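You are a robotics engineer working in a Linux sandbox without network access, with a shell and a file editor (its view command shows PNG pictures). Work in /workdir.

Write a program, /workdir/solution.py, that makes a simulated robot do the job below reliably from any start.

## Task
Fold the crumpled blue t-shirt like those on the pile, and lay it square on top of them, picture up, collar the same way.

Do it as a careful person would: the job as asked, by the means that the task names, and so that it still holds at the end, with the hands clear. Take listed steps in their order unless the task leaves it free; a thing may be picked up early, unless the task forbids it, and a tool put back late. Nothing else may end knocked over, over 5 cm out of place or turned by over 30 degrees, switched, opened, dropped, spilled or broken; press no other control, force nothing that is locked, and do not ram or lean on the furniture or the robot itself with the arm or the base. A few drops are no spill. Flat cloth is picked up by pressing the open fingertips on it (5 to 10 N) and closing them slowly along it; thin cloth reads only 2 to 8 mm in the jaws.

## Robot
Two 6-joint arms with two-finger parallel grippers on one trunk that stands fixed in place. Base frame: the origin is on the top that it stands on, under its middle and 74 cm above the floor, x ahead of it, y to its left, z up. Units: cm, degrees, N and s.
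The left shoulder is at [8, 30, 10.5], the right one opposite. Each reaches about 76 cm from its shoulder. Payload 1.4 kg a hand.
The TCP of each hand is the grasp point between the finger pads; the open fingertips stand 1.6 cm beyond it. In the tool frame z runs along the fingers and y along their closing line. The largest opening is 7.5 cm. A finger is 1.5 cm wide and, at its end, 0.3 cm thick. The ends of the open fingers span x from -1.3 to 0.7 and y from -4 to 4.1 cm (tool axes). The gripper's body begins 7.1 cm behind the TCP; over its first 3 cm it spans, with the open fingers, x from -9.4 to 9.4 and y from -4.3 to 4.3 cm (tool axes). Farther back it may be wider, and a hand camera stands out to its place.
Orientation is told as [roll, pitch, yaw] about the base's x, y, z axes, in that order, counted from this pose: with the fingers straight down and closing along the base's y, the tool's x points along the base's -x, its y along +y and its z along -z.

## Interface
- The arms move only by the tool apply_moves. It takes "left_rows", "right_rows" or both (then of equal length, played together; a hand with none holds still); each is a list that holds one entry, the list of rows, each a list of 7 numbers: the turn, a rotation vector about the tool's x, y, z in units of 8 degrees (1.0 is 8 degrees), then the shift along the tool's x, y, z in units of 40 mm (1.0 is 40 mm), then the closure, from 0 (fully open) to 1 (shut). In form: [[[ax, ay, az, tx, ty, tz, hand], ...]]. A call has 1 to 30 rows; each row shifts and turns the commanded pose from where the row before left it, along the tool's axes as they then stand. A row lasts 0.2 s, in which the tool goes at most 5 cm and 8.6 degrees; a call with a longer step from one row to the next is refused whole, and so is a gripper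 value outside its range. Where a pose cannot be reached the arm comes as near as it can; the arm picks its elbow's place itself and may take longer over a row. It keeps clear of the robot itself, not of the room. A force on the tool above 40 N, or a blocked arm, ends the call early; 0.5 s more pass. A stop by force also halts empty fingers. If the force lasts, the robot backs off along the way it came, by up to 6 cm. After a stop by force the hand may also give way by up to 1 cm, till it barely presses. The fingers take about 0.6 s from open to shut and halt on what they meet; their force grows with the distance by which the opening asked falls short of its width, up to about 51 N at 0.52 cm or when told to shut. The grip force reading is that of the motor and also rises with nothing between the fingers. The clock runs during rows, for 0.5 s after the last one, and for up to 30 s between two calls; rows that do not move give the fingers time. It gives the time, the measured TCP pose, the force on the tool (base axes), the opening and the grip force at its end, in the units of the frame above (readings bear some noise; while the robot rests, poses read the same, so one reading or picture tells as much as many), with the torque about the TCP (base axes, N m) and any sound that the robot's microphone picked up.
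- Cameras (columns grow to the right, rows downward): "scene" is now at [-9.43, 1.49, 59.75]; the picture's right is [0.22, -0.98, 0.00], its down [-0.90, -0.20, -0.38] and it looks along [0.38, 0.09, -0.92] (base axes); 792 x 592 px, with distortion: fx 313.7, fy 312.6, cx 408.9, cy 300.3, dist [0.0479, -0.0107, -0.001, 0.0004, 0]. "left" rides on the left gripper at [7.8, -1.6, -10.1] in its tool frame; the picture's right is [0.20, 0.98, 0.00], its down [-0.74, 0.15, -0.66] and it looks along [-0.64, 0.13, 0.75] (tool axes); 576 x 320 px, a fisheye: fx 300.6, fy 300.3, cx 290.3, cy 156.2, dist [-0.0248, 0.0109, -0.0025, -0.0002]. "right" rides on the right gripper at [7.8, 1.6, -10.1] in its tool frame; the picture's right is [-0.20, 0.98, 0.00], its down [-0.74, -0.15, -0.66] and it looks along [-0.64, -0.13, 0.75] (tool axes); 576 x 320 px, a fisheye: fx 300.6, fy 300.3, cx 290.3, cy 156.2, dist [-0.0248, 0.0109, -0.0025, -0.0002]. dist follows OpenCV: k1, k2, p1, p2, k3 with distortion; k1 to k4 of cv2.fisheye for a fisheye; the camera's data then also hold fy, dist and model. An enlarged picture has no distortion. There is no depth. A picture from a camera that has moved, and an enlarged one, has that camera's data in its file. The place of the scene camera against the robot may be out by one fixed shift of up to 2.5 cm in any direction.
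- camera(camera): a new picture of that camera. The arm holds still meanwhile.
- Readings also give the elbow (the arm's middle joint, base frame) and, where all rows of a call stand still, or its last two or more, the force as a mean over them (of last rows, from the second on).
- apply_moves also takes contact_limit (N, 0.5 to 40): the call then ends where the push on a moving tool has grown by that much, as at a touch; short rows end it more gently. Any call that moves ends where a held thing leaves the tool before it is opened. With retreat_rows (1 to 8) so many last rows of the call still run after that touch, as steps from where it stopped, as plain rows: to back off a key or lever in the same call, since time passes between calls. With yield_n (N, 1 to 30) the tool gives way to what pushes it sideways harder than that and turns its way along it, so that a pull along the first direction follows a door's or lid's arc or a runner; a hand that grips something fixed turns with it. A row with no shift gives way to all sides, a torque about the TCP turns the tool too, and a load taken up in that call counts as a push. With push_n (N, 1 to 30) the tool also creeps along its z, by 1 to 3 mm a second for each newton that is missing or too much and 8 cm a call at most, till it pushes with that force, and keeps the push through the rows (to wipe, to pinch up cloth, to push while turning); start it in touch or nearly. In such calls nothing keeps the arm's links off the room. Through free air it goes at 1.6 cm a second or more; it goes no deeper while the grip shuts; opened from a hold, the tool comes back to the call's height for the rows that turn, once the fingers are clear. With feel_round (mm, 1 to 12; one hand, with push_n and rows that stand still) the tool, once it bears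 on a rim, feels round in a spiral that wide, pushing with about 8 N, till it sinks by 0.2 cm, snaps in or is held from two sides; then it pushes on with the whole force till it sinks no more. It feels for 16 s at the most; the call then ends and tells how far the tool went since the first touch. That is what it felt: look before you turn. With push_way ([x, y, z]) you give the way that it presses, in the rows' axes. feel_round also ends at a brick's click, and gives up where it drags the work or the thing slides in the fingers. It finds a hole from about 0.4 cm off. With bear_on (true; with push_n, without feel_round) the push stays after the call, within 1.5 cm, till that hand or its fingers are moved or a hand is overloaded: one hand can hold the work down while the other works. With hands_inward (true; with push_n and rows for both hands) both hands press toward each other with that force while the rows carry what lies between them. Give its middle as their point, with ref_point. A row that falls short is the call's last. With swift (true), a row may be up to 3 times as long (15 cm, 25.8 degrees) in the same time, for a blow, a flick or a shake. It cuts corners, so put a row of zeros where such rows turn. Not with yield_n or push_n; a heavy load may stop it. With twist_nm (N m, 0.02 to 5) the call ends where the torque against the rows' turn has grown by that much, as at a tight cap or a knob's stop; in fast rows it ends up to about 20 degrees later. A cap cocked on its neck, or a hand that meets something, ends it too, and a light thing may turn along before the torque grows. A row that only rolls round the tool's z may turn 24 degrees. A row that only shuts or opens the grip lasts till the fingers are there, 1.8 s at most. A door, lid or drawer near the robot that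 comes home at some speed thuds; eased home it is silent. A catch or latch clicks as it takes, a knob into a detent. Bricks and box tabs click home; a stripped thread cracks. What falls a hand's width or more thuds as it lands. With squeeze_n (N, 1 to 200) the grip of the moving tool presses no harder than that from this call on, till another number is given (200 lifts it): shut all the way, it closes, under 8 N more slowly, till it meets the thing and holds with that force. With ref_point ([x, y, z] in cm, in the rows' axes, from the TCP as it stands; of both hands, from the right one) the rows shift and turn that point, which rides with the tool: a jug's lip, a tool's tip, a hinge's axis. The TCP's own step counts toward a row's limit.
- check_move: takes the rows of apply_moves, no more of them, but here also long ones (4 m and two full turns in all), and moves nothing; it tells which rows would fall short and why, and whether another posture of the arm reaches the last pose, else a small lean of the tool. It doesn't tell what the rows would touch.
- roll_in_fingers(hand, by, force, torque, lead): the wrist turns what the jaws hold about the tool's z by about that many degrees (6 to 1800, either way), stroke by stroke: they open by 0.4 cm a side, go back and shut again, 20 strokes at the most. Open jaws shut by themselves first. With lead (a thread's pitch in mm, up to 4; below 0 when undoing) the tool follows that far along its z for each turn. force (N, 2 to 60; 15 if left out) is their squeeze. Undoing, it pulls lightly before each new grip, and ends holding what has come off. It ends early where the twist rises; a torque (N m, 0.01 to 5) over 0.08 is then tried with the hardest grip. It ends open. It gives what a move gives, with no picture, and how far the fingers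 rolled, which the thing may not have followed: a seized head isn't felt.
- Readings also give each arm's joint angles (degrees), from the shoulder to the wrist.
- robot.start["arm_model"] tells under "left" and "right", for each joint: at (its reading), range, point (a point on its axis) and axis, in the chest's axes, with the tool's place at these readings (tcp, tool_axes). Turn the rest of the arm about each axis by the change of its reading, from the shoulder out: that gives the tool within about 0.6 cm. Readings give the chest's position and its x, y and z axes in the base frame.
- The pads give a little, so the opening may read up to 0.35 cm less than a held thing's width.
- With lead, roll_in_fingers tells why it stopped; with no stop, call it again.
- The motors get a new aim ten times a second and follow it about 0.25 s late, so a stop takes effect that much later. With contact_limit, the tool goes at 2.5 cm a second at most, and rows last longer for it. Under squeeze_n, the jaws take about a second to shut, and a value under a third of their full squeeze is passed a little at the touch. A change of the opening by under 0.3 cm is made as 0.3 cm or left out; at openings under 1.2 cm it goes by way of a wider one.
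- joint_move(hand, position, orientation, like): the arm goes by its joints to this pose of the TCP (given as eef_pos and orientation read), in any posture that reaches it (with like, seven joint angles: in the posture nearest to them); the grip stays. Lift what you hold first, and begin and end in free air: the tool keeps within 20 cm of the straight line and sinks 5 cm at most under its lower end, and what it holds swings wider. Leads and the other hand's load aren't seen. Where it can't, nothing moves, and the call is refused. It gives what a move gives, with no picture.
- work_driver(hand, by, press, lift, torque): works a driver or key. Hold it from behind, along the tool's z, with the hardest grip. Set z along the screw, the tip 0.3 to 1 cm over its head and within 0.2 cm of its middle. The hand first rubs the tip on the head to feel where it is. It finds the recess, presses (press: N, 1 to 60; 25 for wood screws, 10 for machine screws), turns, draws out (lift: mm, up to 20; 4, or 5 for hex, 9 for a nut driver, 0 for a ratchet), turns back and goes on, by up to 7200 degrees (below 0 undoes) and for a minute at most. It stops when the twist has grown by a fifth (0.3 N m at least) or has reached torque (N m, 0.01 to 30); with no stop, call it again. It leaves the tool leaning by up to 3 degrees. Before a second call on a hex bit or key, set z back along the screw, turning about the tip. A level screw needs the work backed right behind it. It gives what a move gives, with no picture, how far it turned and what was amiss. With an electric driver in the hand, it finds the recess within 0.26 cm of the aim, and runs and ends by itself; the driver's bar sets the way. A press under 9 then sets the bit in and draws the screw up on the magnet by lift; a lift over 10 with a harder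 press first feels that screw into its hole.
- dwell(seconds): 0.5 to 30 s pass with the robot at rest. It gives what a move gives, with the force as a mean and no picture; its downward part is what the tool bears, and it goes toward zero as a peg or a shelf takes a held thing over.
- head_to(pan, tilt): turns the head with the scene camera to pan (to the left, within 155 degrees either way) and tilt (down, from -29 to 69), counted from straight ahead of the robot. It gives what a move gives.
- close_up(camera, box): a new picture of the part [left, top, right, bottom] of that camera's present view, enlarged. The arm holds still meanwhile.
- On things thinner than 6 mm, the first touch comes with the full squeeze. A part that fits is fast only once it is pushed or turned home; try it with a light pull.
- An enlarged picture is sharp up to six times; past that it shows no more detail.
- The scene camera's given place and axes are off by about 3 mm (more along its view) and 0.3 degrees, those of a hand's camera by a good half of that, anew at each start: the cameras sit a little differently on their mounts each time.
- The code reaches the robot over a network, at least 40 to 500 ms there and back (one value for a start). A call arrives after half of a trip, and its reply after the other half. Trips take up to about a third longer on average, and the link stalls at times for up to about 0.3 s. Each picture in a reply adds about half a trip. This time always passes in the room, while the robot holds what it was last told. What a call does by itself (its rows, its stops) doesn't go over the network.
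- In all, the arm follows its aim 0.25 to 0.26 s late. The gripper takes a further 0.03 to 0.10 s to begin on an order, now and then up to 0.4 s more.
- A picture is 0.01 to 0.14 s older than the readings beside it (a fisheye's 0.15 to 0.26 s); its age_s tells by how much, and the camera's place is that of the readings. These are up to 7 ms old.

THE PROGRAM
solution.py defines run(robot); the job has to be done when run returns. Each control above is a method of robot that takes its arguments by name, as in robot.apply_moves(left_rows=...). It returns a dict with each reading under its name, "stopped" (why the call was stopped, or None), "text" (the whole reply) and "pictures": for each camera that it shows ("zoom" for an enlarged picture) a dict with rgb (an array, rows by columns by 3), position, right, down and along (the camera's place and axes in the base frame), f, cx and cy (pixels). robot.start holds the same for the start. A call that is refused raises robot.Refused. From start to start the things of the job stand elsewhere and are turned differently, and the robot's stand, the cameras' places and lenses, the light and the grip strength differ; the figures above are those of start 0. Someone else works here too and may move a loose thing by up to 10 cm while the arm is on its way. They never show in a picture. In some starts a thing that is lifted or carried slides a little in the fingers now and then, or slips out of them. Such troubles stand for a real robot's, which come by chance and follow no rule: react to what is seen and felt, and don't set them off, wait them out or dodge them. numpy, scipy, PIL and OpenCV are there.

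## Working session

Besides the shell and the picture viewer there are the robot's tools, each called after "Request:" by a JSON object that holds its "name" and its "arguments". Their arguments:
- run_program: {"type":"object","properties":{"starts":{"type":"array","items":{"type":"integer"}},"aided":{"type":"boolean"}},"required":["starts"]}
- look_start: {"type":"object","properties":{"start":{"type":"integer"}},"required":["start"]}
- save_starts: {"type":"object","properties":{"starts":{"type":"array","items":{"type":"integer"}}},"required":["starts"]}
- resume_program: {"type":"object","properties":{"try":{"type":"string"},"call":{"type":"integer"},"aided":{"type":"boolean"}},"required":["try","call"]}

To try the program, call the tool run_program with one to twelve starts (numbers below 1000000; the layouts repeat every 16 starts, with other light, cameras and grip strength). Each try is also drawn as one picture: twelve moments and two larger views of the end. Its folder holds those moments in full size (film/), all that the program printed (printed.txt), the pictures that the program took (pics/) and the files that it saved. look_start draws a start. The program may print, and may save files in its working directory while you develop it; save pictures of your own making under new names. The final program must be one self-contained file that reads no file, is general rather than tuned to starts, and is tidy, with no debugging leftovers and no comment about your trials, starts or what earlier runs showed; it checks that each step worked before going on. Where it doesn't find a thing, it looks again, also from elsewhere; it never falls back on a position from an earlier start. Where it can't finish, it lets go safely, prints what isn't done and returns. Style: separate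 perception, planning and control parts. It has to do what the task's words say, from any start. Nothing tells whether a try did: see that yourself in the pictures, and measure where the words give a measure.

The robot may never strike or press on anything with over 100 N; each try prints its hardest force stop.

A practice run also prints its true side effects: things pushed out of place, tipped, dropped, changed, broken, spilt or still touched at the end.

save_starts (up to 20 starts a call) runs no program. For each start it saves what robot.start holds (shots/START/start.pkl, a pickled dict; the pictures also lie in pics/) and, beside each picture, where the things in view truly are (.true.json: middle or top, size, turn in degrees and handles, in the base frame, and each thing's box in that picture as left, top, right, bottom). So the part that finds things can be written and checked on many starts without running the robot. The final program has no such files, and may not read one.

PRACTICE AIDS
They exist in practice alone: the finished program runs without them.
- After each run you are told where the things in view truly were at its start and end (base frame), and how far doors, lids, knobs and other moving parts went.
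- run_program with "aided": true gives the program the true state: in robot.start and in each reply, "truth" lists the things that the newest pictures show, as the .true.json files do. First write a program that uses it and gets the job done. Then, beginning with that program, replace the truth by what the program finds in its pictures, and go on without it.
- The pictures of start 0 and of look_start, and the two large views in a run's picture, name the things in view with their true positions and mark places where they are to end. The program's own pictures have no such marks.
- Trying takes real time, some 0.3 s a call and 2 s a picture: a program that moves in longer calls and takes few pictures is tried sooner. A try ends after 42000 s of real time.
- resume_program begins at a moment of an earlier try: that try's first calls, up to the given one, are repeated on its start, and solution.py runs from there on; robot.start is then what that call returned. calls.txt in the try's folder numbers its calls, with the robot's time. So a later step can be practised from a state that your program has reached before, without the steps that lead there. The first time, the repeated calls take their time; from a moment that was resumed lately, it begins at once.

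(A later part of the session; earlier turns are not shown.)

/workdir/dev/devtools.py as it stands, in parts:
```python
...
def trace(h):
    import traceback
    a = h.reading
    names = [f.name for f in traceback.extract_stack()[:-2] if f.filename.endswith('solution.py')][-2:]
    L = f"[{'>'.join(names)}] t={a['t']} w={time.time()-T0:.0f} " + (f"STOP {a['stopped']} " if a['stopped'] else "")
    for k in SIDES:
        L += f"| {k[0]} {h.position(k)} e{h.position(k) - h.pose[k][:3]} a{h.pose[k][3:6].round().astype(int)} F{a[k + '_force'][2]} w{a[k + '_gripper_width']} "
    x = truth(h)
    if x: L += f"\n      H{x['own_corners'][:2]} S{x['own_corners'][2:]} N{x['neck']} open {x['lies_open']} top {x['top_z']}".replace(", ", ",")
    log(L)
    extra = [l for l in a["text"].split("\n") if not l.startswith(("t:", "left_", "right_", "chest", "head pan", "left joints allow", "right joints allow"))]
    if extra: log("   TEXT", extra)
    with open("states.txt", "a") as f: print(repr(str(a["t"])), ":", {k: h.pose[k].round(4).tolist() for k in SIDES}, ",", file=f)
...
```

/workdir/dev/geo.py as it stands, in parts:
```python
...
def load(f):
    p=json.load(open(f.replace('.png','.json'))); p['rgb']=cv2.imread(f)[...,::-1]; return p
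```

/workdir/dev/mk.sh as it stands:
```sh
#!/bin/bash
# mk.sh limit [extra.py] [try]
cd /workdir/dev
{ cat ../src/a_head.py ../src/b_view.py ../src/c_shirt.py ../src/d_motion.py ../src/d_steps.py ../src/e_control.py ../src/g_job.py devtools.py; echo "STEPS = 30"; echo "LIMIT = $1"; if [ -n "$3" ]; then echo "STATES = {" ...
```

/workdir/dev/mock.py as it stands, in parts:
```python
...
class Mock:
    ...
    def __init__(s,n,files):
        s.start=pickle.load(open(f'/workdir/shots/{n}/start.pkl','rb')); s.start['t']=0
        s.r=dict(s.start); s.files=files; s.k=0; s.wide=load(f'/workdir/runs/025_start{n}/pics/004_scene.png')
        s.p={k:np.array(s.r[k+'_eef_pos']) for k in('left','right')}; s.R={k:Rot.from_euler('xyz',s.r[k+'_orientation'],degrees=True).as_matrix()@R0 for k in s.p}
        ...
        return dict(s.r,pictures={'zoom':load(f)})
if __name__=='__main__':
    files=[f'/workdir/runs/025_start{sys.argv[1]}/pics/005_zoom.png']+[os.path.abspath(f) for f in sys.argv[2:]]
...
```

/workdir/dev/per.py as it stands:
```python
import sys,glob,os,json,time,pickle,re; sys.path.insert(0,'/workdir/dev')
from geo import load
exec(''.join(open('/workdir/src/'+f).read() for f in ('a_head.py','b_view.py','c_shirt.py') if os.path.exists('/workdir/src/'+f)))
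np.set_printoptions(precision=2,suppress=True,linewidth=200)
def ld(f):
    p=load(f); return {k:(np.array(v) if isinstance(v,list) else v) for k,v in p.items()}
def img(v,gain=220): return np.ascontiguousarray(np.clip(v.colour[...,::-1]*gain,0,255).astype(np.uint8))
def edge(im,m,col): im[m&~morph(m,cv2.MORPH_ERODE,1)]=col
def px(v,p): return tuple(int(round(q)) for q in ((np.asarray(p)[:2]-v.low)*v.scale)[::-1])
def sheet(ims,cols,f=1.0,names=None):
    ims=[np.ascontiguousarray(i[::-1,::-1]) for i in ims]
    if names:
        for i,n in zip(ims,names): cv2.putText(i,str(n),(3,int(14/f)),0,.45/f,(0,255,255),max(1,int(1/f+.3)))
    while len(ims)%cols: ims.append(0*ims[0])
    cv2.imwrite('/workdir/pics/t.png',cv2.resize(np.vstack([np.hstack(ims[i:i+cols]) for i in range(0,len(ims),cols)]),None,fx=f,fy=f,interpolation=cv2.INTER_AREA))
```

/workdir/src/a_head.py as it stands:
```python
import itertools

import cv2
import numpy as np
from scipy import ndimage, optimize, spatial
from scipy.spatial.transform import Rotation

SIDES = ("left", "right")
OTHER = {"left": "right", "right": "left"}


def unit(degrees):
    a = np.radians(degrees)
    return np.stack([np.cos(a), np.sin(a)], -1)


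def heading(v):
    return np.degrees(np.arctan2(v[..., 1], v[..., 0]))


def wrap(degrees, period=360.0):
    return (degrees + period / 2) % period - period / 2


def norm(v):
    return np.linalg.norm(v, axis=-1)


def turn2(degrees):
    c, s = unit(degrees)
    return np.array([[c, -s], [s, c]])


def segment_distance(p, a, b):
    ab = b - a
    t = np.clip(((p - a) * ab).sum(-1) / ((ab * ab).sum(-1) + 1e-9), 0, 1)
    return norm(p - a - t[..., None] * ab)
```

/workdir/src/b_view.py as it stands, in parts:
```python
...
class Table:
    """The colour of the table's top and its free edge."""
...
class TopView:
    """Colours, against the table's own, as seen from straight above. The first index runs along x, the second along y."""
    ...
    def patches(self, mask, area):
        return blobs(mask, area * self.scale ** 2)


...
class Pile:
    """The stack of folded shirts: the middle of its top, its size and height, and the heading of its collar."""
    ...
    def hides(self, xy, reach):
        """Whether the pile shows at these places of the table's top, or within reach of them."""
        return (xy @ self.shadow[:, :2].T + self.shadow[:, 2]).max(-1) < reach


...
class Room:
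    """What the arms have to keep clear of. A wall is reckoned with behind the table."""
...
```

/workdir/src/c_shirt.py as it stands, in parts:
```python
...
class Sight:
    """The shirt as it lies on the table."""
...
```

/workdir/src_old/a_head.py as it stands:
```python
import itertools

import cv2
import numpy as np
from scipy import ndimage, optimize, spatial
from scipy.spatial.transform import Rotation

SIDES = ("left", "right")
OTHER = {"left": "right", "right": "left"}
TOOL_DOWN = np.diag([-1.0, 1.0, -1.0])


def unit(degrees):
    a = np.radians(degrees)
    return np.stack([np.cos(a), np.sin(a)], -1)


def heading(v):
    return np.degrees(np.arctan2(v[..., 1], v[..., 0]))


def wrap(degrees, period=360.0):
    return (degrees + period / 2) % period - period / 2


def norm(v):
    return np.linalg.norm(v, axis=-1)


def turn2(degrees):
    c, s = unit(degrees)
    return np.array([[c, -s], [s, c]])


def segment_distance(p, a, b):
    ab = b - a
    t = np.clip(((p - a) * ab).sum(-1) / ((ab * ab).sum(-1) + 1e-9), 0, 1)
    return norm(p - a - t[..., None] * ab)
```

```bash
cd /workdir && cat > dev/see.py <<'EOF'
# see.py cols scale  run_glob[:looks] ...   montage of looks with marks
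exec(open('/workdir/dev/per.py').read())
def log(*a): pass
LOW,HIGH=np.array([2.,-38]),np.array([66.,46])
def objs(d):
    room=Room(); t=Table.__new__(Table); t.white,t.edge=d['white'],d['edge']; room.table=t
    p=Pile.__new__(Pile); p.__dict__.update(d['pile']); room.pile=p; return room
def sight_of(d):
    room=objs(d); pic,low,high=d['pics'][-1]
    v=TopView(pic,room.table,low,high,10,0.4)
    ps=v.patches(v.cloth&~room.pile.hides(v.xy,0.8),50)
    return Sight(v,ps[0],room),room
def marks(run):
    m={}
    if os.path.exists(run+'/marks.txt'):
        for l in open(run+'/marks.txt'):
            k,label,g=json.loads(l); m.setdefault(k,[]).append((label,g))
    return m
def tile(f,scale=5):
    d=pickle.load(open(f,'rb')); run=os.path.dirname(f); k=int(f[-6:-4]); s,room=sight_of(d)
    v=TopView(d['pics'][0][0],room.table,LOW,HIGH,scale,0.4); im=img(v)
    z=TopView(d['pics'][-1][0],room.table,LOW,HIGH,scale,0.4); lo,hi=d['pics'][-1][1:]
    m=((v.xy>lo)&(v.xy<hi)).all(-1); im[m]=img(z)[m]
    im=np.ascontiguousarray((255*(im/255.)**0.7).astype(np.uint8))
    for p,st,fr in zip(s.outline.points[::2],s.outline.stitch[::2],s.free[::2]):
        if st>0.03: cv2.circle(im,px(v,p),1,(0,255,255),-1)
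    t=d.get('truth')
    if t:
        for i,c in enumerate(t['own_corners']): cv2.circle(im,px(v,c),3,(0,0,255) if i<2 else (0,160,0),-1)
        cv2.circle(im,px(v,t['neck']),3,(255,255,255),-1)
    lab=''
    for label,g in marks(run).get(k,[]):
        lab+=' '+label
        for side,(x,y,yaw,*_) in g.items():
            col=(255,0,255) if side=='left' else (0,140,255); c=np.array([x,y]); u=unit(yaw+90)*1.8
            cv2.line(im,px(v,c-u),px(v,c+u),col,2); cv2.line(im,px(v,c),px(v,c+unit(yaw)*1.5),col,1)
    return im,f"{run.split('/')[-1].replace('_start','s')} #{k}{lab} t{d['t']:.0f}"
if __name__=='__main__':
    files=[]
    for a in sys.argv[3:]:
        pat,_,ks=a.partition(':')
        for run in sorted(glob.glob('/workdir/runs/'+pat),key=lambda r:[int(x) for x in re.findall(r'\d+',r)]):
            fs=sorted(glob.glob(run+'/look*.pkl'))
            if ks: fs=[fs[int(k)-(int(k)>0)] for k in ks.split(',') if len(fs)>=abs(int(k))]
            files+=fs
    ts=[tile(f,float(sys.argv[2])) for f in files]
    sheet([t[0] for t in ts],int(sys.argv[1]),1.0,[t[1] for t in ts])
EOF
dev/mk.sh 130
```

```text
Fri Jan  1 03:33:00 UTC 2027
```

Request:
{"name": "run_program", "arguments": {"starts": [0,1,2,3,4,5,6,7,8,9,10,12], "aided": true}}

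```text
start 0: the program ran to its end; ended at 164 s after 80 calls; force stops 0; side effects: none; picture: runs/026_start0/film.png
truly, at the start (base frame, cm): blue t-shirt middle [20.4, -3.6, 2.4], its own corners (two of the hem, then the upper outer ends) [[18.2, -5.6, 0.1], [20.7, -5.6, 0.1], [23.6, 0.8, 0.1], [22.9, -11.4, 0.7]], the middle of its top edge [17.5, 1.7, 1.0], 23% lying open; folded blue t-shirt middle [42.7, 21.7, 3.1], turned 46.0 degrees; folded blue t-shirt middle [43.3, 22.2, 1.0], turned 44.0 degrees
truly, at the end (base frame, cm): blue t-shirt middle [15.2, 2.9, 1.6], its own corners (two of the hem, then the upper outer ends) [[22.7, 20.3, 0.2], [26.7, -9.3, 0.9], [16.0, -12.3, 3.2], [14.1, 22.9, 1.1]], the middle of its top edge [8.6, 1.1, 0.3], 38% lying open; folded blue t-shirt middle [42.7, 21.6, 3.1], turned 46.0 degrees; folded blue t-shirt middle [43.3, 22.2, 1.0], turned 44.0 degrees

start 1: the program ran to its end; ended at 146 s after 80 calls; force stops 0; side effects: none; picture: runs/026_start1/film.png
truly, at the start (base frame, cm): blue t-shirt middle [26.2, -1.0, 2.4], its own corners (two of the hem, then the upper outer ends) [[25.0, -3.8, 0.1], [27.2, -2.8, 0.1], [27.3, 4.3, 0.1], [31.7, -7.2, 0.7]], the middle of its top edge [21.3, 2.6, 1.0], 24% lying open; folded blue t-shirt middle [46.2, 25.2, 3.1], turned 46.0 degrees; folded blue t-shirt middle [46.9, 25.7, 1.0], turned 44.0 degrees
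truly, at the end (base frame, cm): blue t-shirt middle [15.6, 5.4, 1.6], its own corners (two of the hem, then the upper outer ends) [[11.8, -16.4, 0.9], [17.6, -12.5, 0.2], [12.3, 17.9, 0.8], [19.9, 12.8, 0.1]], the middle of its top edge [14.3, 19.5, 1.9], 32% lying open; folded blue t-shirt middle [46.2, 25.2, 3.1], turned 46.0 degrees; folded blue t-shirt middle [46.9, 25.7, 1.0], turned 44.0 degrees

start 2: the program ran to its end; ended at 102 s after 56 calls; force stops 0; side effects: none; picture: runs/026_start2/film.png
truly, at the start (base frame, cm): blue t-shirt middle [15.9, -4.8, 2.4], its own corners (two of the hem, then the upper outer ends) [[14.4, -7.5, 0.1], [16.8, -6.7, 0.1], [17.5, 0.4, 0.1], [20.7, -11.5, 0.7]], the middle of its top edge [11.5, -0.7, 1.0], 23% lying open; folded blue t-shirt middle [42.7, 21.7, 3.1], turned 46.0 degrees; folded blue t-shirt middle [43.3, 22.2, 1.0], turned 44.0 degrees
truly, at the end (base frame, cm): blue t-shirt middle [22.8, 1.9, 0.9], its own corners (two of the hem, then the upper outer ends) [[18.7, -20.9, 0.2], [27.8, -20.3, 0.2], [26.6, 12.2, 0.5], [27.2, 13.2, 1.6]], the middle of its top edge [22.3, 21.2, 0.2], 54% lying open; folded blue t-shirt middle [42.7, 21.7, 3.1], turned 46.0 degrees; folded blue t-shirt middle [43.3, 22.2, 1.0], turned 44.0 degrees

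start 3: the program ran to its end; ended at 134 s after 66 calls; force stops 0; side effects: none; picture: runs/026_start3/film.png
truly, at the start (base frame, cm): blue t-shirt middle [18.0, 1.6, 2.4], its own corners (two of the hem, then the upper outer ends) [[17.0, -1.2, 0.1], [19.2, 0.0, 0.1], [18.7, 7.0, 0.1], [24.0, -4.0, 0.7]], the middle of its top edge [12.9, 4.9, 1.0], 23% lying open; folded blue t-shirt middle [46.2, 25.2, 3.1], turned 46.0 degrees; folded blue t-shirt middle [46.9, 25.7, 1.0], turned 44.0 degrees
truly, at the end (base frame, cm): blue t-shirt middle [15.4, 3.8, 1.6], its own corners (two of the hem, then the upper outer ends) [[11.4, 20.7, 0.2], [13.7, 8.8, 0.1], [13.7, -9.6, 3.1], [25.4, 15.9, 0.1]], the middle of its top edge [15.8, -7.7, 0.2], 30% lying open; folded blue t-shirt middle [46.2, 25.2, 3.1], turned 46.0 degrees; folded blue t-shirt middle [46.9, 25.7, 1.0], turned 44.0 degrees

start 4: the program ran to its end; ended at 150 s after 81 calls; force stops 0; side effects: shirt is still touched; picture: runs/026_start4/film.png
truly, at the start (base frame, cm): blue t-shirt middle [17.6, -1.0, 2.4], its own corners (two of the hem, then the upper outer ends) [[16.1, -3.6, 0.1], [18.5, -2.9, 0.1], [19.4, 4.2, 0.1], [22.3, -7.8, 0.7]], the middle of its top edge [13.3, 3.2, 1.0], 24% lying open; folded blue t-shirt middle [46.2, 25.2, 3.1], turned 46.0 degrees; folded blue t-shirt middle [46.9, 25.7, 1.0], turned 44.0 degrees
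truly, at the end (base frame, cm): blue t-shirt middle [12.1, 4.3, 1.5], its own corners (two of the hem, then the upper outer ends) [[20.5, -1.0, 1.7], [14.6, -12.3, 0.2], [23.7, -5.1, 0.6], [16.7, 18.1, 0.4]], the middle of its top edge [16.4, 18.4, 0.2], 41% lying open; folded blue t-shirt middle [46.2, 25.2, 3.1], turned 46.0 degrees; folded blue t-shirt middle [46.9, 25.7, 1.0], turned 44.0 degrees

start 5: the program ran to its end; ended at 108 s after 56 calls; force stops 0; side effects: none; picture: runs/026_start5/film.png
truly, at the start (base frame, cm): blue t-shirt middle [27.2, 3.4, 2.4], its own corners (two of the hem, then the upper outer ends) [[26.1, 0.6, 0.1], [28.3, 1.7, 0.1], [28.2, 8.8, 0.1], [32.9, -2.6, 0.7]], the middle of its top edge [22.3, 6.9, 1.0], 24% lying open; folded blue t-shirt middle [46.2, 25.2, 3.1], turned 46.0 degrees; folded blue t-shirt middle [46.9, 25.7, 1.0], turned 44.0 degrees
truly, at the end (base frame, cm): blue t-shirt middle [24.9, 4.1, 1.0], its own corners (two of the hem, then the upper outer ends) [[20.8, -17.7, 0.2], [31.2, -17.6, 0.2], [28.5, 15.1, 0.3], [29.4, 16.2, 1.2]], the middle of its top edge [26.5, 23.7, 0.2], 52% lying open; folded blue t-shirt middle [46.2, 25.2, 3.1], turned 46.0 degrees; folded blue t-shirt middle [46.9, 25.7, 1.0], turned 44.0 degrees

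start 6: the program ran to its end; ended at 123 s after 55 calls; force stops 0; side effects: none; picture: runs/026_start6/film.png
truly, at the start (base frame, cm): blue t-shirt middle [19.8, -5.7, 2.4], its own corners (two of the hem, then the upper outer ends) [[17.8, -8.0, 0.1], [20.3, -7.7, 0.1], [22.6, -1.0, 0.1], [23.0, -13.3, 0.7]], the middle of its top edge [16.4, -0.7, 1.0], 24% lying open; folded blue t-shirt middle [46.2, 25.2, 3.1], turned 46.0 degrees; folded blue t-shirt middle [46.9, 25.7, 1.0], turned 44.0 degrees
truly, at the end (base frame, cm): blue t-shirt middle [25.7, 4.7, 1.2], its own corners (two of the hem, then the upper outer ends) [[21.3, -15.6, 0.2], [24.2, -14.8, 0.2], [30.7, 12.0, 0.1], [28.0, 15.7, 2.4]], the middle of its top edge [27.3, 23.4, 0.2], 52% lying open; folded blue t-shirt middle [46.2, 25.2, 3.1], turned 46.0 degrees; folded blue t-shirt middle [46.9, 25.7, 1.0], turned 44.0 degrees

start 7: the program ran to its end; ended at 101 s after 55 calls; force stops 0; side effects: none; picture: runs/026_start7/film.png
truly, at the start (base frame, cm): blue t-shirt middle [22.9, -8.0, 2.4], its own corners (two of the hem, then the upper outer ends) [[21.1, -10.5, 0.1], [23.5, -10.0, 0.1], [25.2, -3.1, 0.1], [26.8, -15.3, 0.7]], the middle of its top edge [19.0, -3.4, 1.0], 23% lying open; folded blue t-shirt middle [46.2, 25.2, 3.1], turned 46.0 degrees; folded blue t-shirt middle [46.9, 25.7, 1.0], turned 44.0 degrees
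truly, at the end (base frame, cm): blue t-shirt middle [26.4, 4.4, 1.2], its own corners (two of the hem, then the upper outer ends) [[23.5, -17.0, 0.7], [25.4, -16.9, 0.1], [32.4, 11.8, 0.1], [29.7, 15.0, 2.6]], the middle of its top edge [28.6, 24.3, 0.5], 50% lying open; folded blue t-shirt middle [46.2, 25.2, 3.1], turned 46.0 degrees; folded blue t-shirt middle [46.9, 25.7, 1.0], turned 44.0 degrees

start 8: the program ran to its end; ended at 137 s after 65 calls; force stops 0; side effects: shirt is still touched; picture: runs/026_start8/film.png
truly, at the start (base frame, cm): blue t-shirt middle [32.6, 6.7, 2.4], its own corners (two of the hem, then the upper outer ends) [[31.2, 4.1, 0.1], [33.6, 4.9, 0.1], [34.2, 11.9, 0.1], [37.5, 0.1, 0.7]], the middle of its top edge [28.2, 10.8, 1.0], 23% lying open; folded blue t-shirt middle [53.3, 32.3, 3.1], turned 46.0 degrees; folded blue t-shirt middle [54.0, 32.8, 1.0], turned 44.0 degrees
truly, at the end (base frame, cm): blue t-shirt middle [12.3, 3.9, 1.8], its own corners (two of the hem, then the upper outer ends) [[19.1, -1.8, 0.6], [15.3, -14.1, 0.2], [24.2, -5.9, 0.1], [16.0, 19.3, 1.6]], the middle of its top edge [16.2, 17.1, 0.2], 40% lying open; folded blue t-shirt middle [53.3, 32.3, 3.1], turned 46.0 degrees; folded blue t-shirt middle [54.0, 32.8, 1.0], turned 44.0 degrees

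start 9: the program ran to its end; ended at 128 s after 71 calls; force stops 0; side effects: none; picture: runs/026_start9/film.png
truly, at the start (base frame, cm): blue t-shirt middle [33.7, 6.9, 2.4], its own corners (two of the hem, then the upper outer ends) [[32.5, 4.2, 0.1], [34.8, 5.2, 0.1], [34.9, 12.3, 0.1], [39.2, 0.7, 0.7]], the middle of its top edge [28.9, 10.6, 1.0], 23% lying open; folded blue t-shirt middle [53.3, 32.3, 3.1], turned 46.0 degrees; folded blue t-shirt middle [54.0, 32.8, 1.0], turned 44.0 degrees
truly, at the end (base frame, cm): blue t-shirt middle [28.1, 8.1, 1.2], its own corners (two of the hem, then the upper outer ends) [[23.8, -13.7, 0.2], [33.0, -11.4, 0.2], [32.7, 18.8, 0.1], [33.5, 18.8, 1.8]], the middle of its top edge [28.4, 27.7, 0.2], 47% lying open; folded blue t-shirt middle [53.3, 32.3, 3.1], turned 46.0 degrees; folded blue t-shirt middle [54.0, 32.8, 1.0], turned 44.0 degrees

start 10: the program ran to its end; ended at 112 s after 55 calls; force stops 0; side effects: none; picture: runs/026_start10/film.png
truly, at the start (base frame, cm): blue t-shirt middle [30.0, 9.1, 2.4], its own corners (two of the hem, then the upper outer ends) [[28.1, 6.7, 0.1], [30.6, 7.1, 0.1], [32.6, 13.9, 0.1], [33.6, 1.6, 0.7]], the middle of its top edge [26.4, 13.9, 1.0], 23% lying open; folded blue t-shirt middle [53.3, 32.3, 3.1], turned 46.0 degrees; folded blue t-shirt middle [54.0, 32.8, 1.0], turned 44.0 degrees
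truly, at the end (base frame, cm): blue t-shirt middle [27.7, 8.2, 1.0], its own corners (two of the hem, then the upper outer ends) [[22.3, -14.8, 0.2], [30.7, -13.0, 0.2], [33.9, 20.6, 0.4], [32.7, 19.0, 1.4]], the middle of its top edge [28.7, 27.8, 0.2], 49% lying open; folded blue t-shirt middle [53.3, 32.3, 3.1], turned 46.0 degrees; folded blue t-shirt middle [54.0, 32.8, 1.0], turned 44.0 degrees

start 12: the program ran to its end; ended at 150 s after 82 calls; force stops 0; side effects: none; picture: runs/026_start12/film.png
truly, at the start (base frame, cm): blue t-shirt middle [30.0, 8.8, 2.4], its own corners (two of the hem, then the upper outer ends) [[27.6, 7.0, 0.1], [30.0, 6.7, 0.1], [33.6, 12.9, 0.1], [31.7, 0.8, 0.7]], the middle of its top edge [27.6, 14.4, 1.0], 23% lying open; folded blue t-shirt middle [53.3, 32.3, 3.1], turned 46.0 degrees; folded blue t-shirt middle [54.0, 32.8, 1.0], turned 44.0 degrees
truly, at the end (base frame, cm): blue t-shirt middle [21.2, 8.2, 1.8], its own corners (two of the hem, then the upper outer ends) [[22.3, 24.7, 0.7], [12.8, 24.6, 2.1], [17.5, 1.7, 1.1], [32.0, 10.0, 1.3]], the middle of its top edge [28.4, -1.0, 0.6], 35% lying open; folded blue t-shirt middle [53.3, 32.3, 3.1], turned 46.0 degrees; folded blue t-shirt middle [54.0, 32.8, 1.0], turned 44.0 degrees
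```

```bash
cd /workdir && for r in runs/026_start*; do echo "$r: $(grep -E '^==|SETBACK' $r/log.txt | sed -E 's/\{.*\}//' | tr '\n' '|' | cut -c1-330)"; done; python3 dev/see.py 6 3.2 '026_start2' '026_start5' '026_start6' '026_start7' '026_start10'
```

```text
runs/026_start0: == 1 loose  t 2.5|== 2 tail  t 25.3|== 3 hem  t 53.5|== 4 hem  t 85.3|== 5 loose  t 117.6|== 6 tail  t 136.4|== 7 end  t 163.0|
runs/026_start1: == 1 loose  t 2.5|== 2 tail  t 23.1|== 3 hem  t 46.6|== 4 sides  t 75.8|== 5 loose  t 98.9|== 6 tail  t 116.8|== 7 end  t 145.4|
runs/026_start10: == 1 loose  t 2.6|== 2 tail  t 23.1|== 3 hem  t 49.1|== 4 sides  t 84.0|== 5 strip  t 111.5|
runs/026_start12: == 1 loose  t 2.7|== 2 tail  t 23.6|== 3 hem  t 50.4|== 4 hem  t 84.7|SETBACK the right hand holds nothing|== 5 hem  t 97.6|SETBACK the right hand holds nothing|== 6 hem  t 110.7|SETBACK the left hand holds nothing|== 7 hem  t 123.8|SETBACK the left hand holds nothing|== 8 end  t 149.4|
runs/026_start2: == 1 loose  t 2.6|== 2 tail  t 22.9|== 3 hem  t 44.2|== 4 sides  t 76.8|SETBACK a pose was out of reach|== 5 strip  t 101.6|
runs/026_start3: == 1 loose  t 3.1|== 2 tail  t 26.8|== 3 hem  t 51.2|== 4 loose  t 87.8|== 5 tail  t 107.4|== 6 end  t 132.7|
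runs/026_start4: == 1 loose  t 2.4|== 2 tail  t 22.8|== 3 hem  t 46.5|== 4 hem  t 80.4|SETBACK the left hand holds nothing|== 5 hem  t 94.9|SETBACK the left hand holds nothing|== 6 loose  t 109.3|== 7 tail  t 127.0|== 8 end  t 149.2|
runs/026_start5: == 1 loose  t 2.3|== 2 tail  t 23.1|== 3 hem  t 51.0|== 4 sides  t 80.0|== 5 strip  t 107.2|
runs/026_start6: == 1 loose  t 3.2|== 2 tail  t 28.6|== 3 hem  t 55.5|== 4 sides  t 89.3|== 5 strip  t 121.4|
runs/026_start7: == 1 loose  t 2.4|== 2 tail  t 24.1|== 3 hem  t 47.0|== 4 sides  t 76.2|== 5 strip  t 100.3|
runs/026_start8: == 1 loose  t 2.9|== 2 tail  t 27.6|== 3 hem  t 57.2|== 4 loose  t 90.2|== 5 tail  t 110.2|== 6 end  t 135.8|
runs/026_start9: == 1 loose  t 2.5|== 2 tail  t 24.2|== 3 apex  t 47.4|== 4 hem  t 74.5|== 5 sides  t 103.7|== 6 strip  t 127.3|
```

View /workdir/pics/t.png

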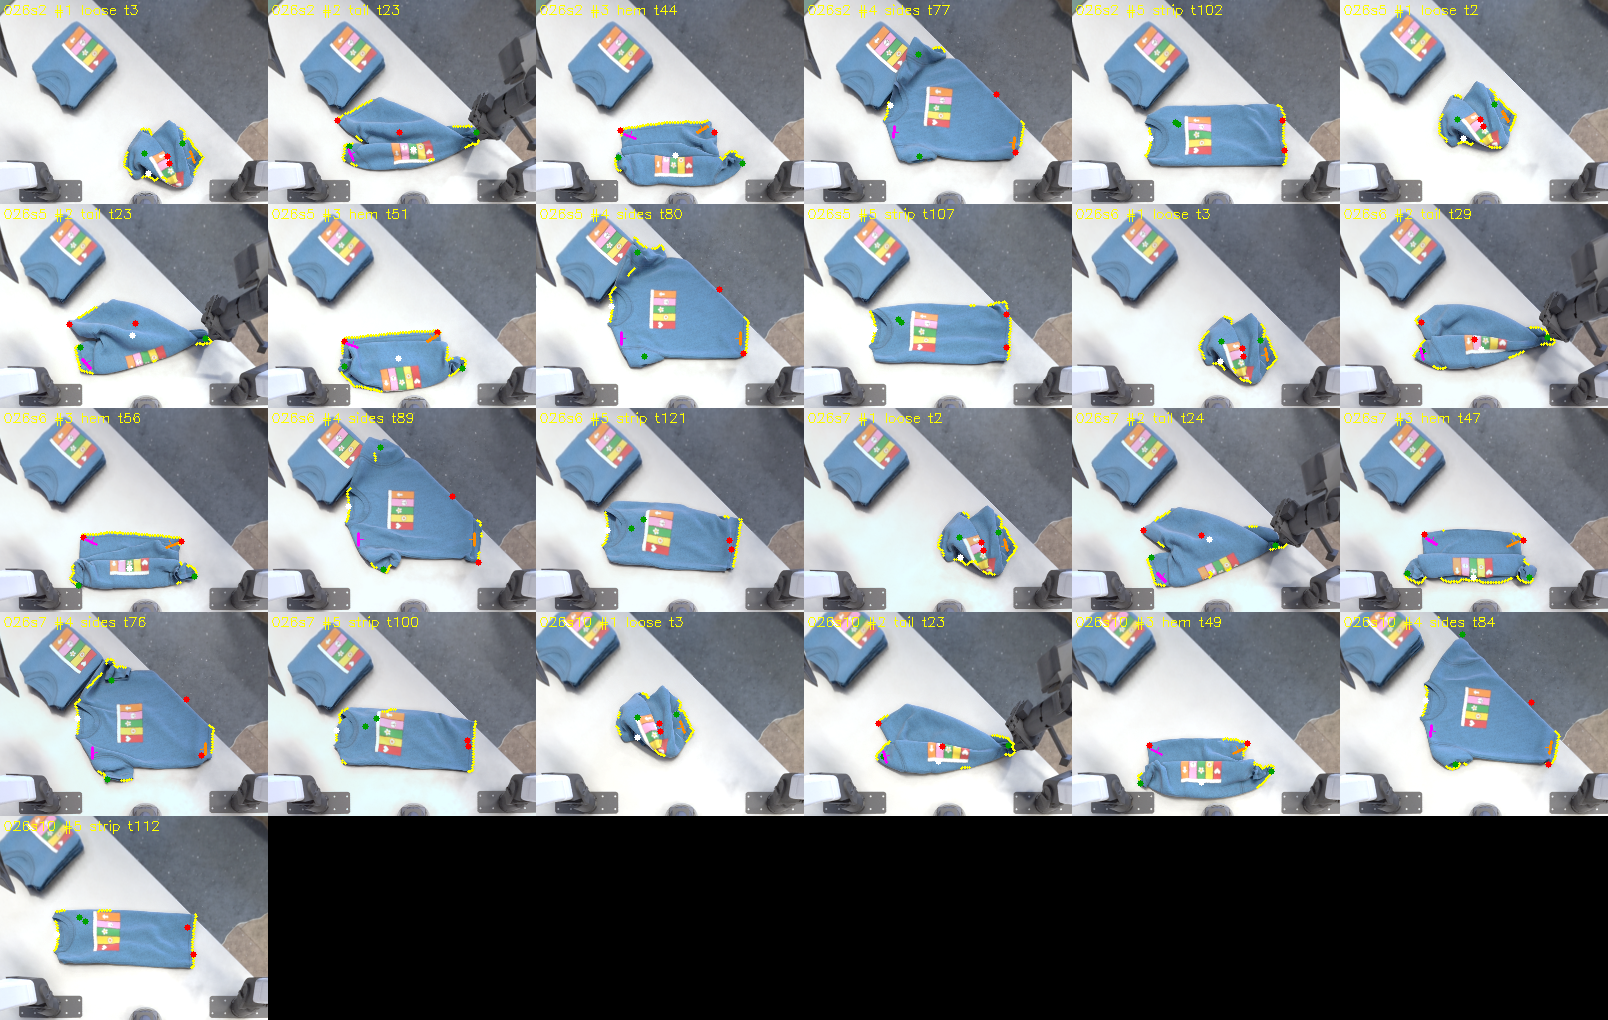

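```bash
cd /workdir && python3 dev/see.py 6 3.2 '026_start0:1,2,3,4,5,7' '026_start1:1,2,3,4,5,7' '026_start3' '026_start4:1,2,3,4,5,6' '026_start8' '026_start12:1,2,3,4,5,8' '026_start9'
```

```text
(no output)
```

View /workdir/pics/t.png

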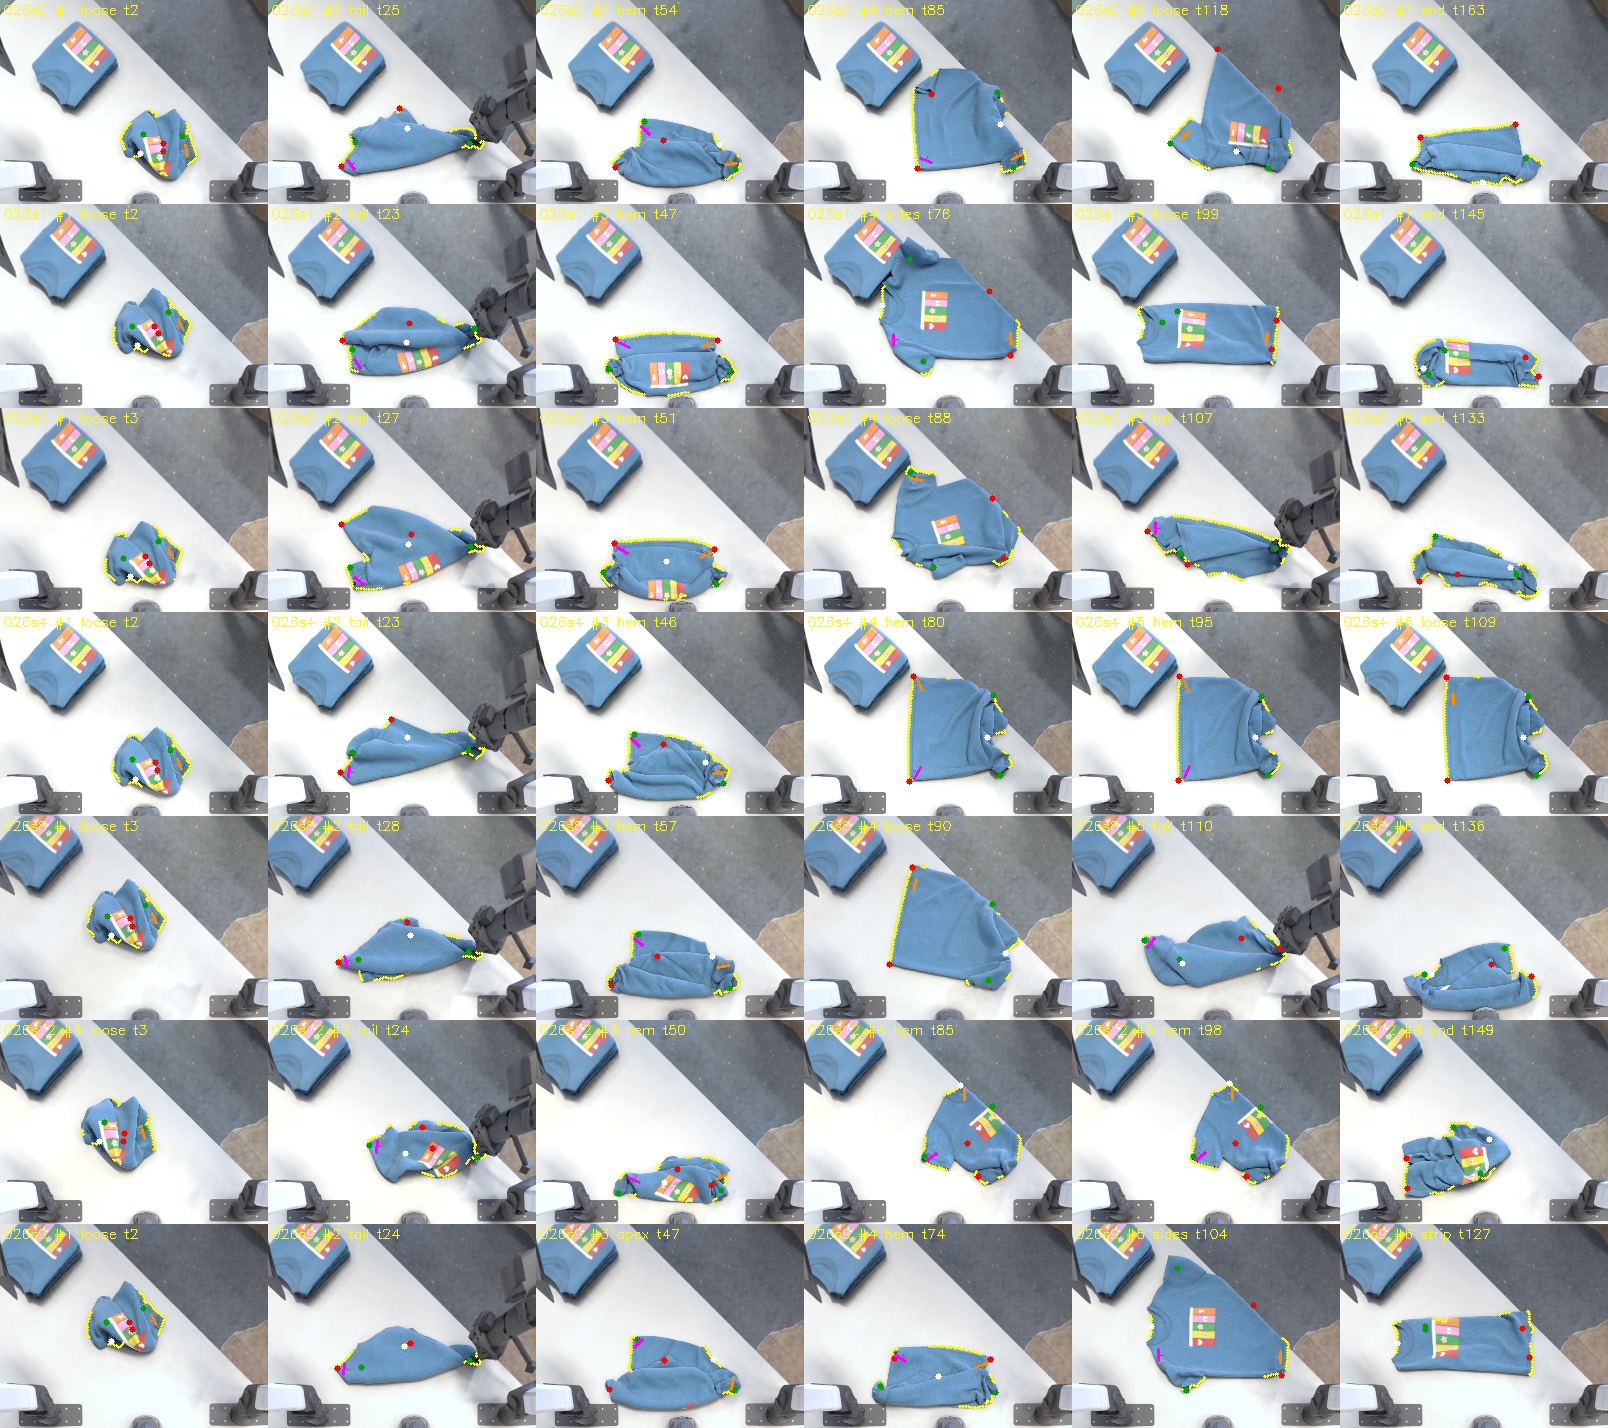

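```bash
cd /workdir && cat > dev/zoom.py <<'EOF'
# zoom.py cols scale low_x low_y high_x high_y run:looks ...
import sys
args=sys.argv[1:]; sys.argv=sys.argv[:1]
src=open('/workdir/dev/see.py').read().split("if __name__")[0]; exec(src)
def files_of(args):
    files=[]
    for a in args:
        pat,_,ks=a.partition(':')
        for run in sorted(glob.glob('/workdir/runs/'+pat),key=lambda r:[int(x) for x in re.findall(r'\d+',r)]):
            fs=sorted(glob.glob(run+'/look*.pkl'))
            if ks: fs=[fs[int(k)-(int(k)>0)] for k in ks.split(',') if len(fs)>=abs(int(k))]
            files+=fs
    return files
def name(f): return f.split('/')[-2].replace('_start','s')+'#'+f[-6:-4]
if __name__=='__main__':
    cols,scale=int(args[0]),float(args[1]); lo,hi=np.array(args[2:4],float),np.array(args[4:6],float)
    ims=[];names=[]
    for f in files_of(args[6:]):
        d=pickle.load(open(f,'rb')); room=objs(d)
        v=TopView(d['pics'][0][0],room.table,lo,hi,scale,0.4); im=img(v,330)
        z=TopView(d['pics'][-1][0],room.table,lo,hi,scale,0.4); l,h=d['pics'][-1][1:]
        m=((v.xy>l)&(v.xy<h)).all(-1); im[m]=img(z,330)[m]
        t=d.get('truth')
        if t:
            for i,c in enumerate(t['own_corners']): cv2.circle(im,px(v,c),3,(0,0,255) if i<2 else (0,160,0),-1)
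        ims.append(im); names.append(name(f))
    sheet(ims,cols,1.0,names)
EOF
python3 dev/zoom.py 3 11 4 -20 34 28 '026_start*:3'
```

```text
(no output)
```

View /workdir/pics/t.png

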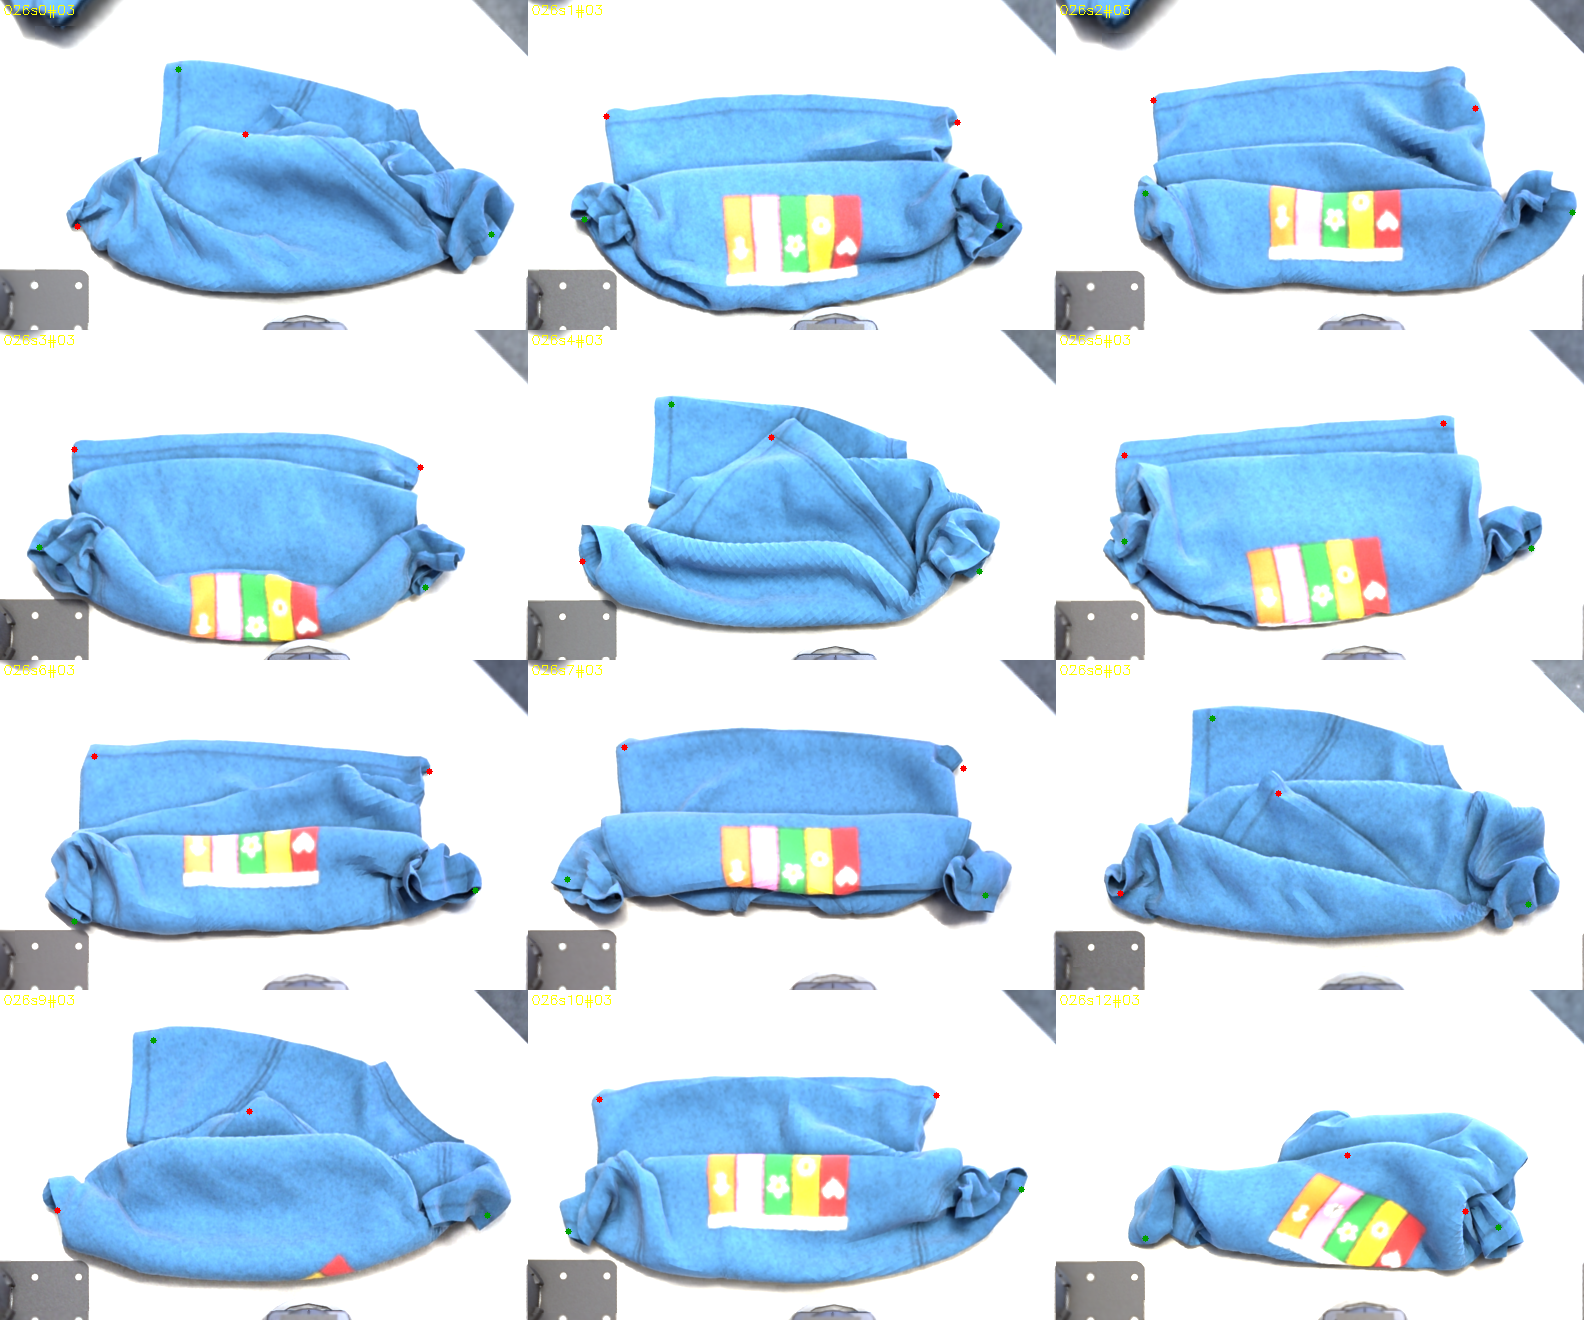

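```bash
cd /workdir && grep -H "strip \[" runs/026*/log.txt | cut -c1-150; grep -H -E "CHECK|audit|TEXT|STOP" runs/026*/log.txt | cut -c6-260 | head -40; python3 dev/zoom.py 3 10 10 -25 42 30 026_start{1,2,5,6,7,10}:5 026_start9:6
```

```text
runs/026_start10/log.txt:   strip [-8.4  8.3] -1.8522153862994033 -27.18307843861642 16.916456949402697 0.5204496279339601
runs/026_start2/log.txt:   strip [-9.3  9.3] -0.06626673490007473 -26.885129327737907 16.491308143406727 0.5869921985642961
runs/026_start5/log.txt:   strip [-9.  9.] -0.5577206959142957 -27.071792367159865 16.78417518039395 1.1301982254851684
runs/026_start6/log.txt:   strip [-9.7  9.6] -1.1779028167507803 -25.183441824412387 17.35155132275854 0.7937289033262349
runs/026_start7/log.txt:   strip [-8.6  8.7] -1.6564071976048713 -26.46461351957076 16.80214944812535 0.6544606926910568
runs/026_start9/log.txt:   strip [-8.2  8.2] -1.805897100919223 -26.81795118717389 16.779437173850795 1.8179381388881755
026_start2/log.txt:   audit trouble 13.2 at row 26 of 32
026_start2/log.txt:   CHECK left hand would fall short: row 24, 25, 26, 27, 28, 29 (row 24: the arm would meet the robot's body; short by 0.2 cm and 7.0 degrees; another posture of the arm reaches the last pose)
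026_start2/log.txt:   audit trouble 21.1 at row 25 of 31
026_start2/log.txt:   CHECK left hand would fall short: row 24, 25, 26, 27, 28, 29 (row 24: the arm would meet the robot's body; short by 0.2 cm and 8.0 degrees; another posture of the arm reaches the last pose)
026_start2/log.txt:   audit trouble 12.6 at row 25 of 32
026_start2/log.txt:   CHECK left hand would fall short: row 23, 24, 25, 26, 27, 28, 29, 30 (row 23: the arm would meet the robot's body; short by 0.1 cm and 4.0 degrees; another posture of the arm reaches the last pose)
026_start2/log.txt:   TEXT ["left hand out of reach, approached as far as the arm can: row 25 (row 25: the arm would meet the robot's body; short by 0.1 cm and 4.0 degrees)", "right hand out of reach, approached as far as the arm can: row 25 (row 25: the 
026_start2/log.txt:   audit trouble 0.7 at row 0 of 17
026_start4/log.txt:   audit trouble 0.7 at row 0 of 30
026_start5/log.txt:   audit trouble 0.9 at row 22 of 23
026_start5/log.txt:   audit trouble 1.2 at row 0 of 19
026_start8/log.txt:   audit trouble 0.7 at row 0 of 30
026_start9/log.txt:   audit trouble 0.6 at row 0 of 17
```

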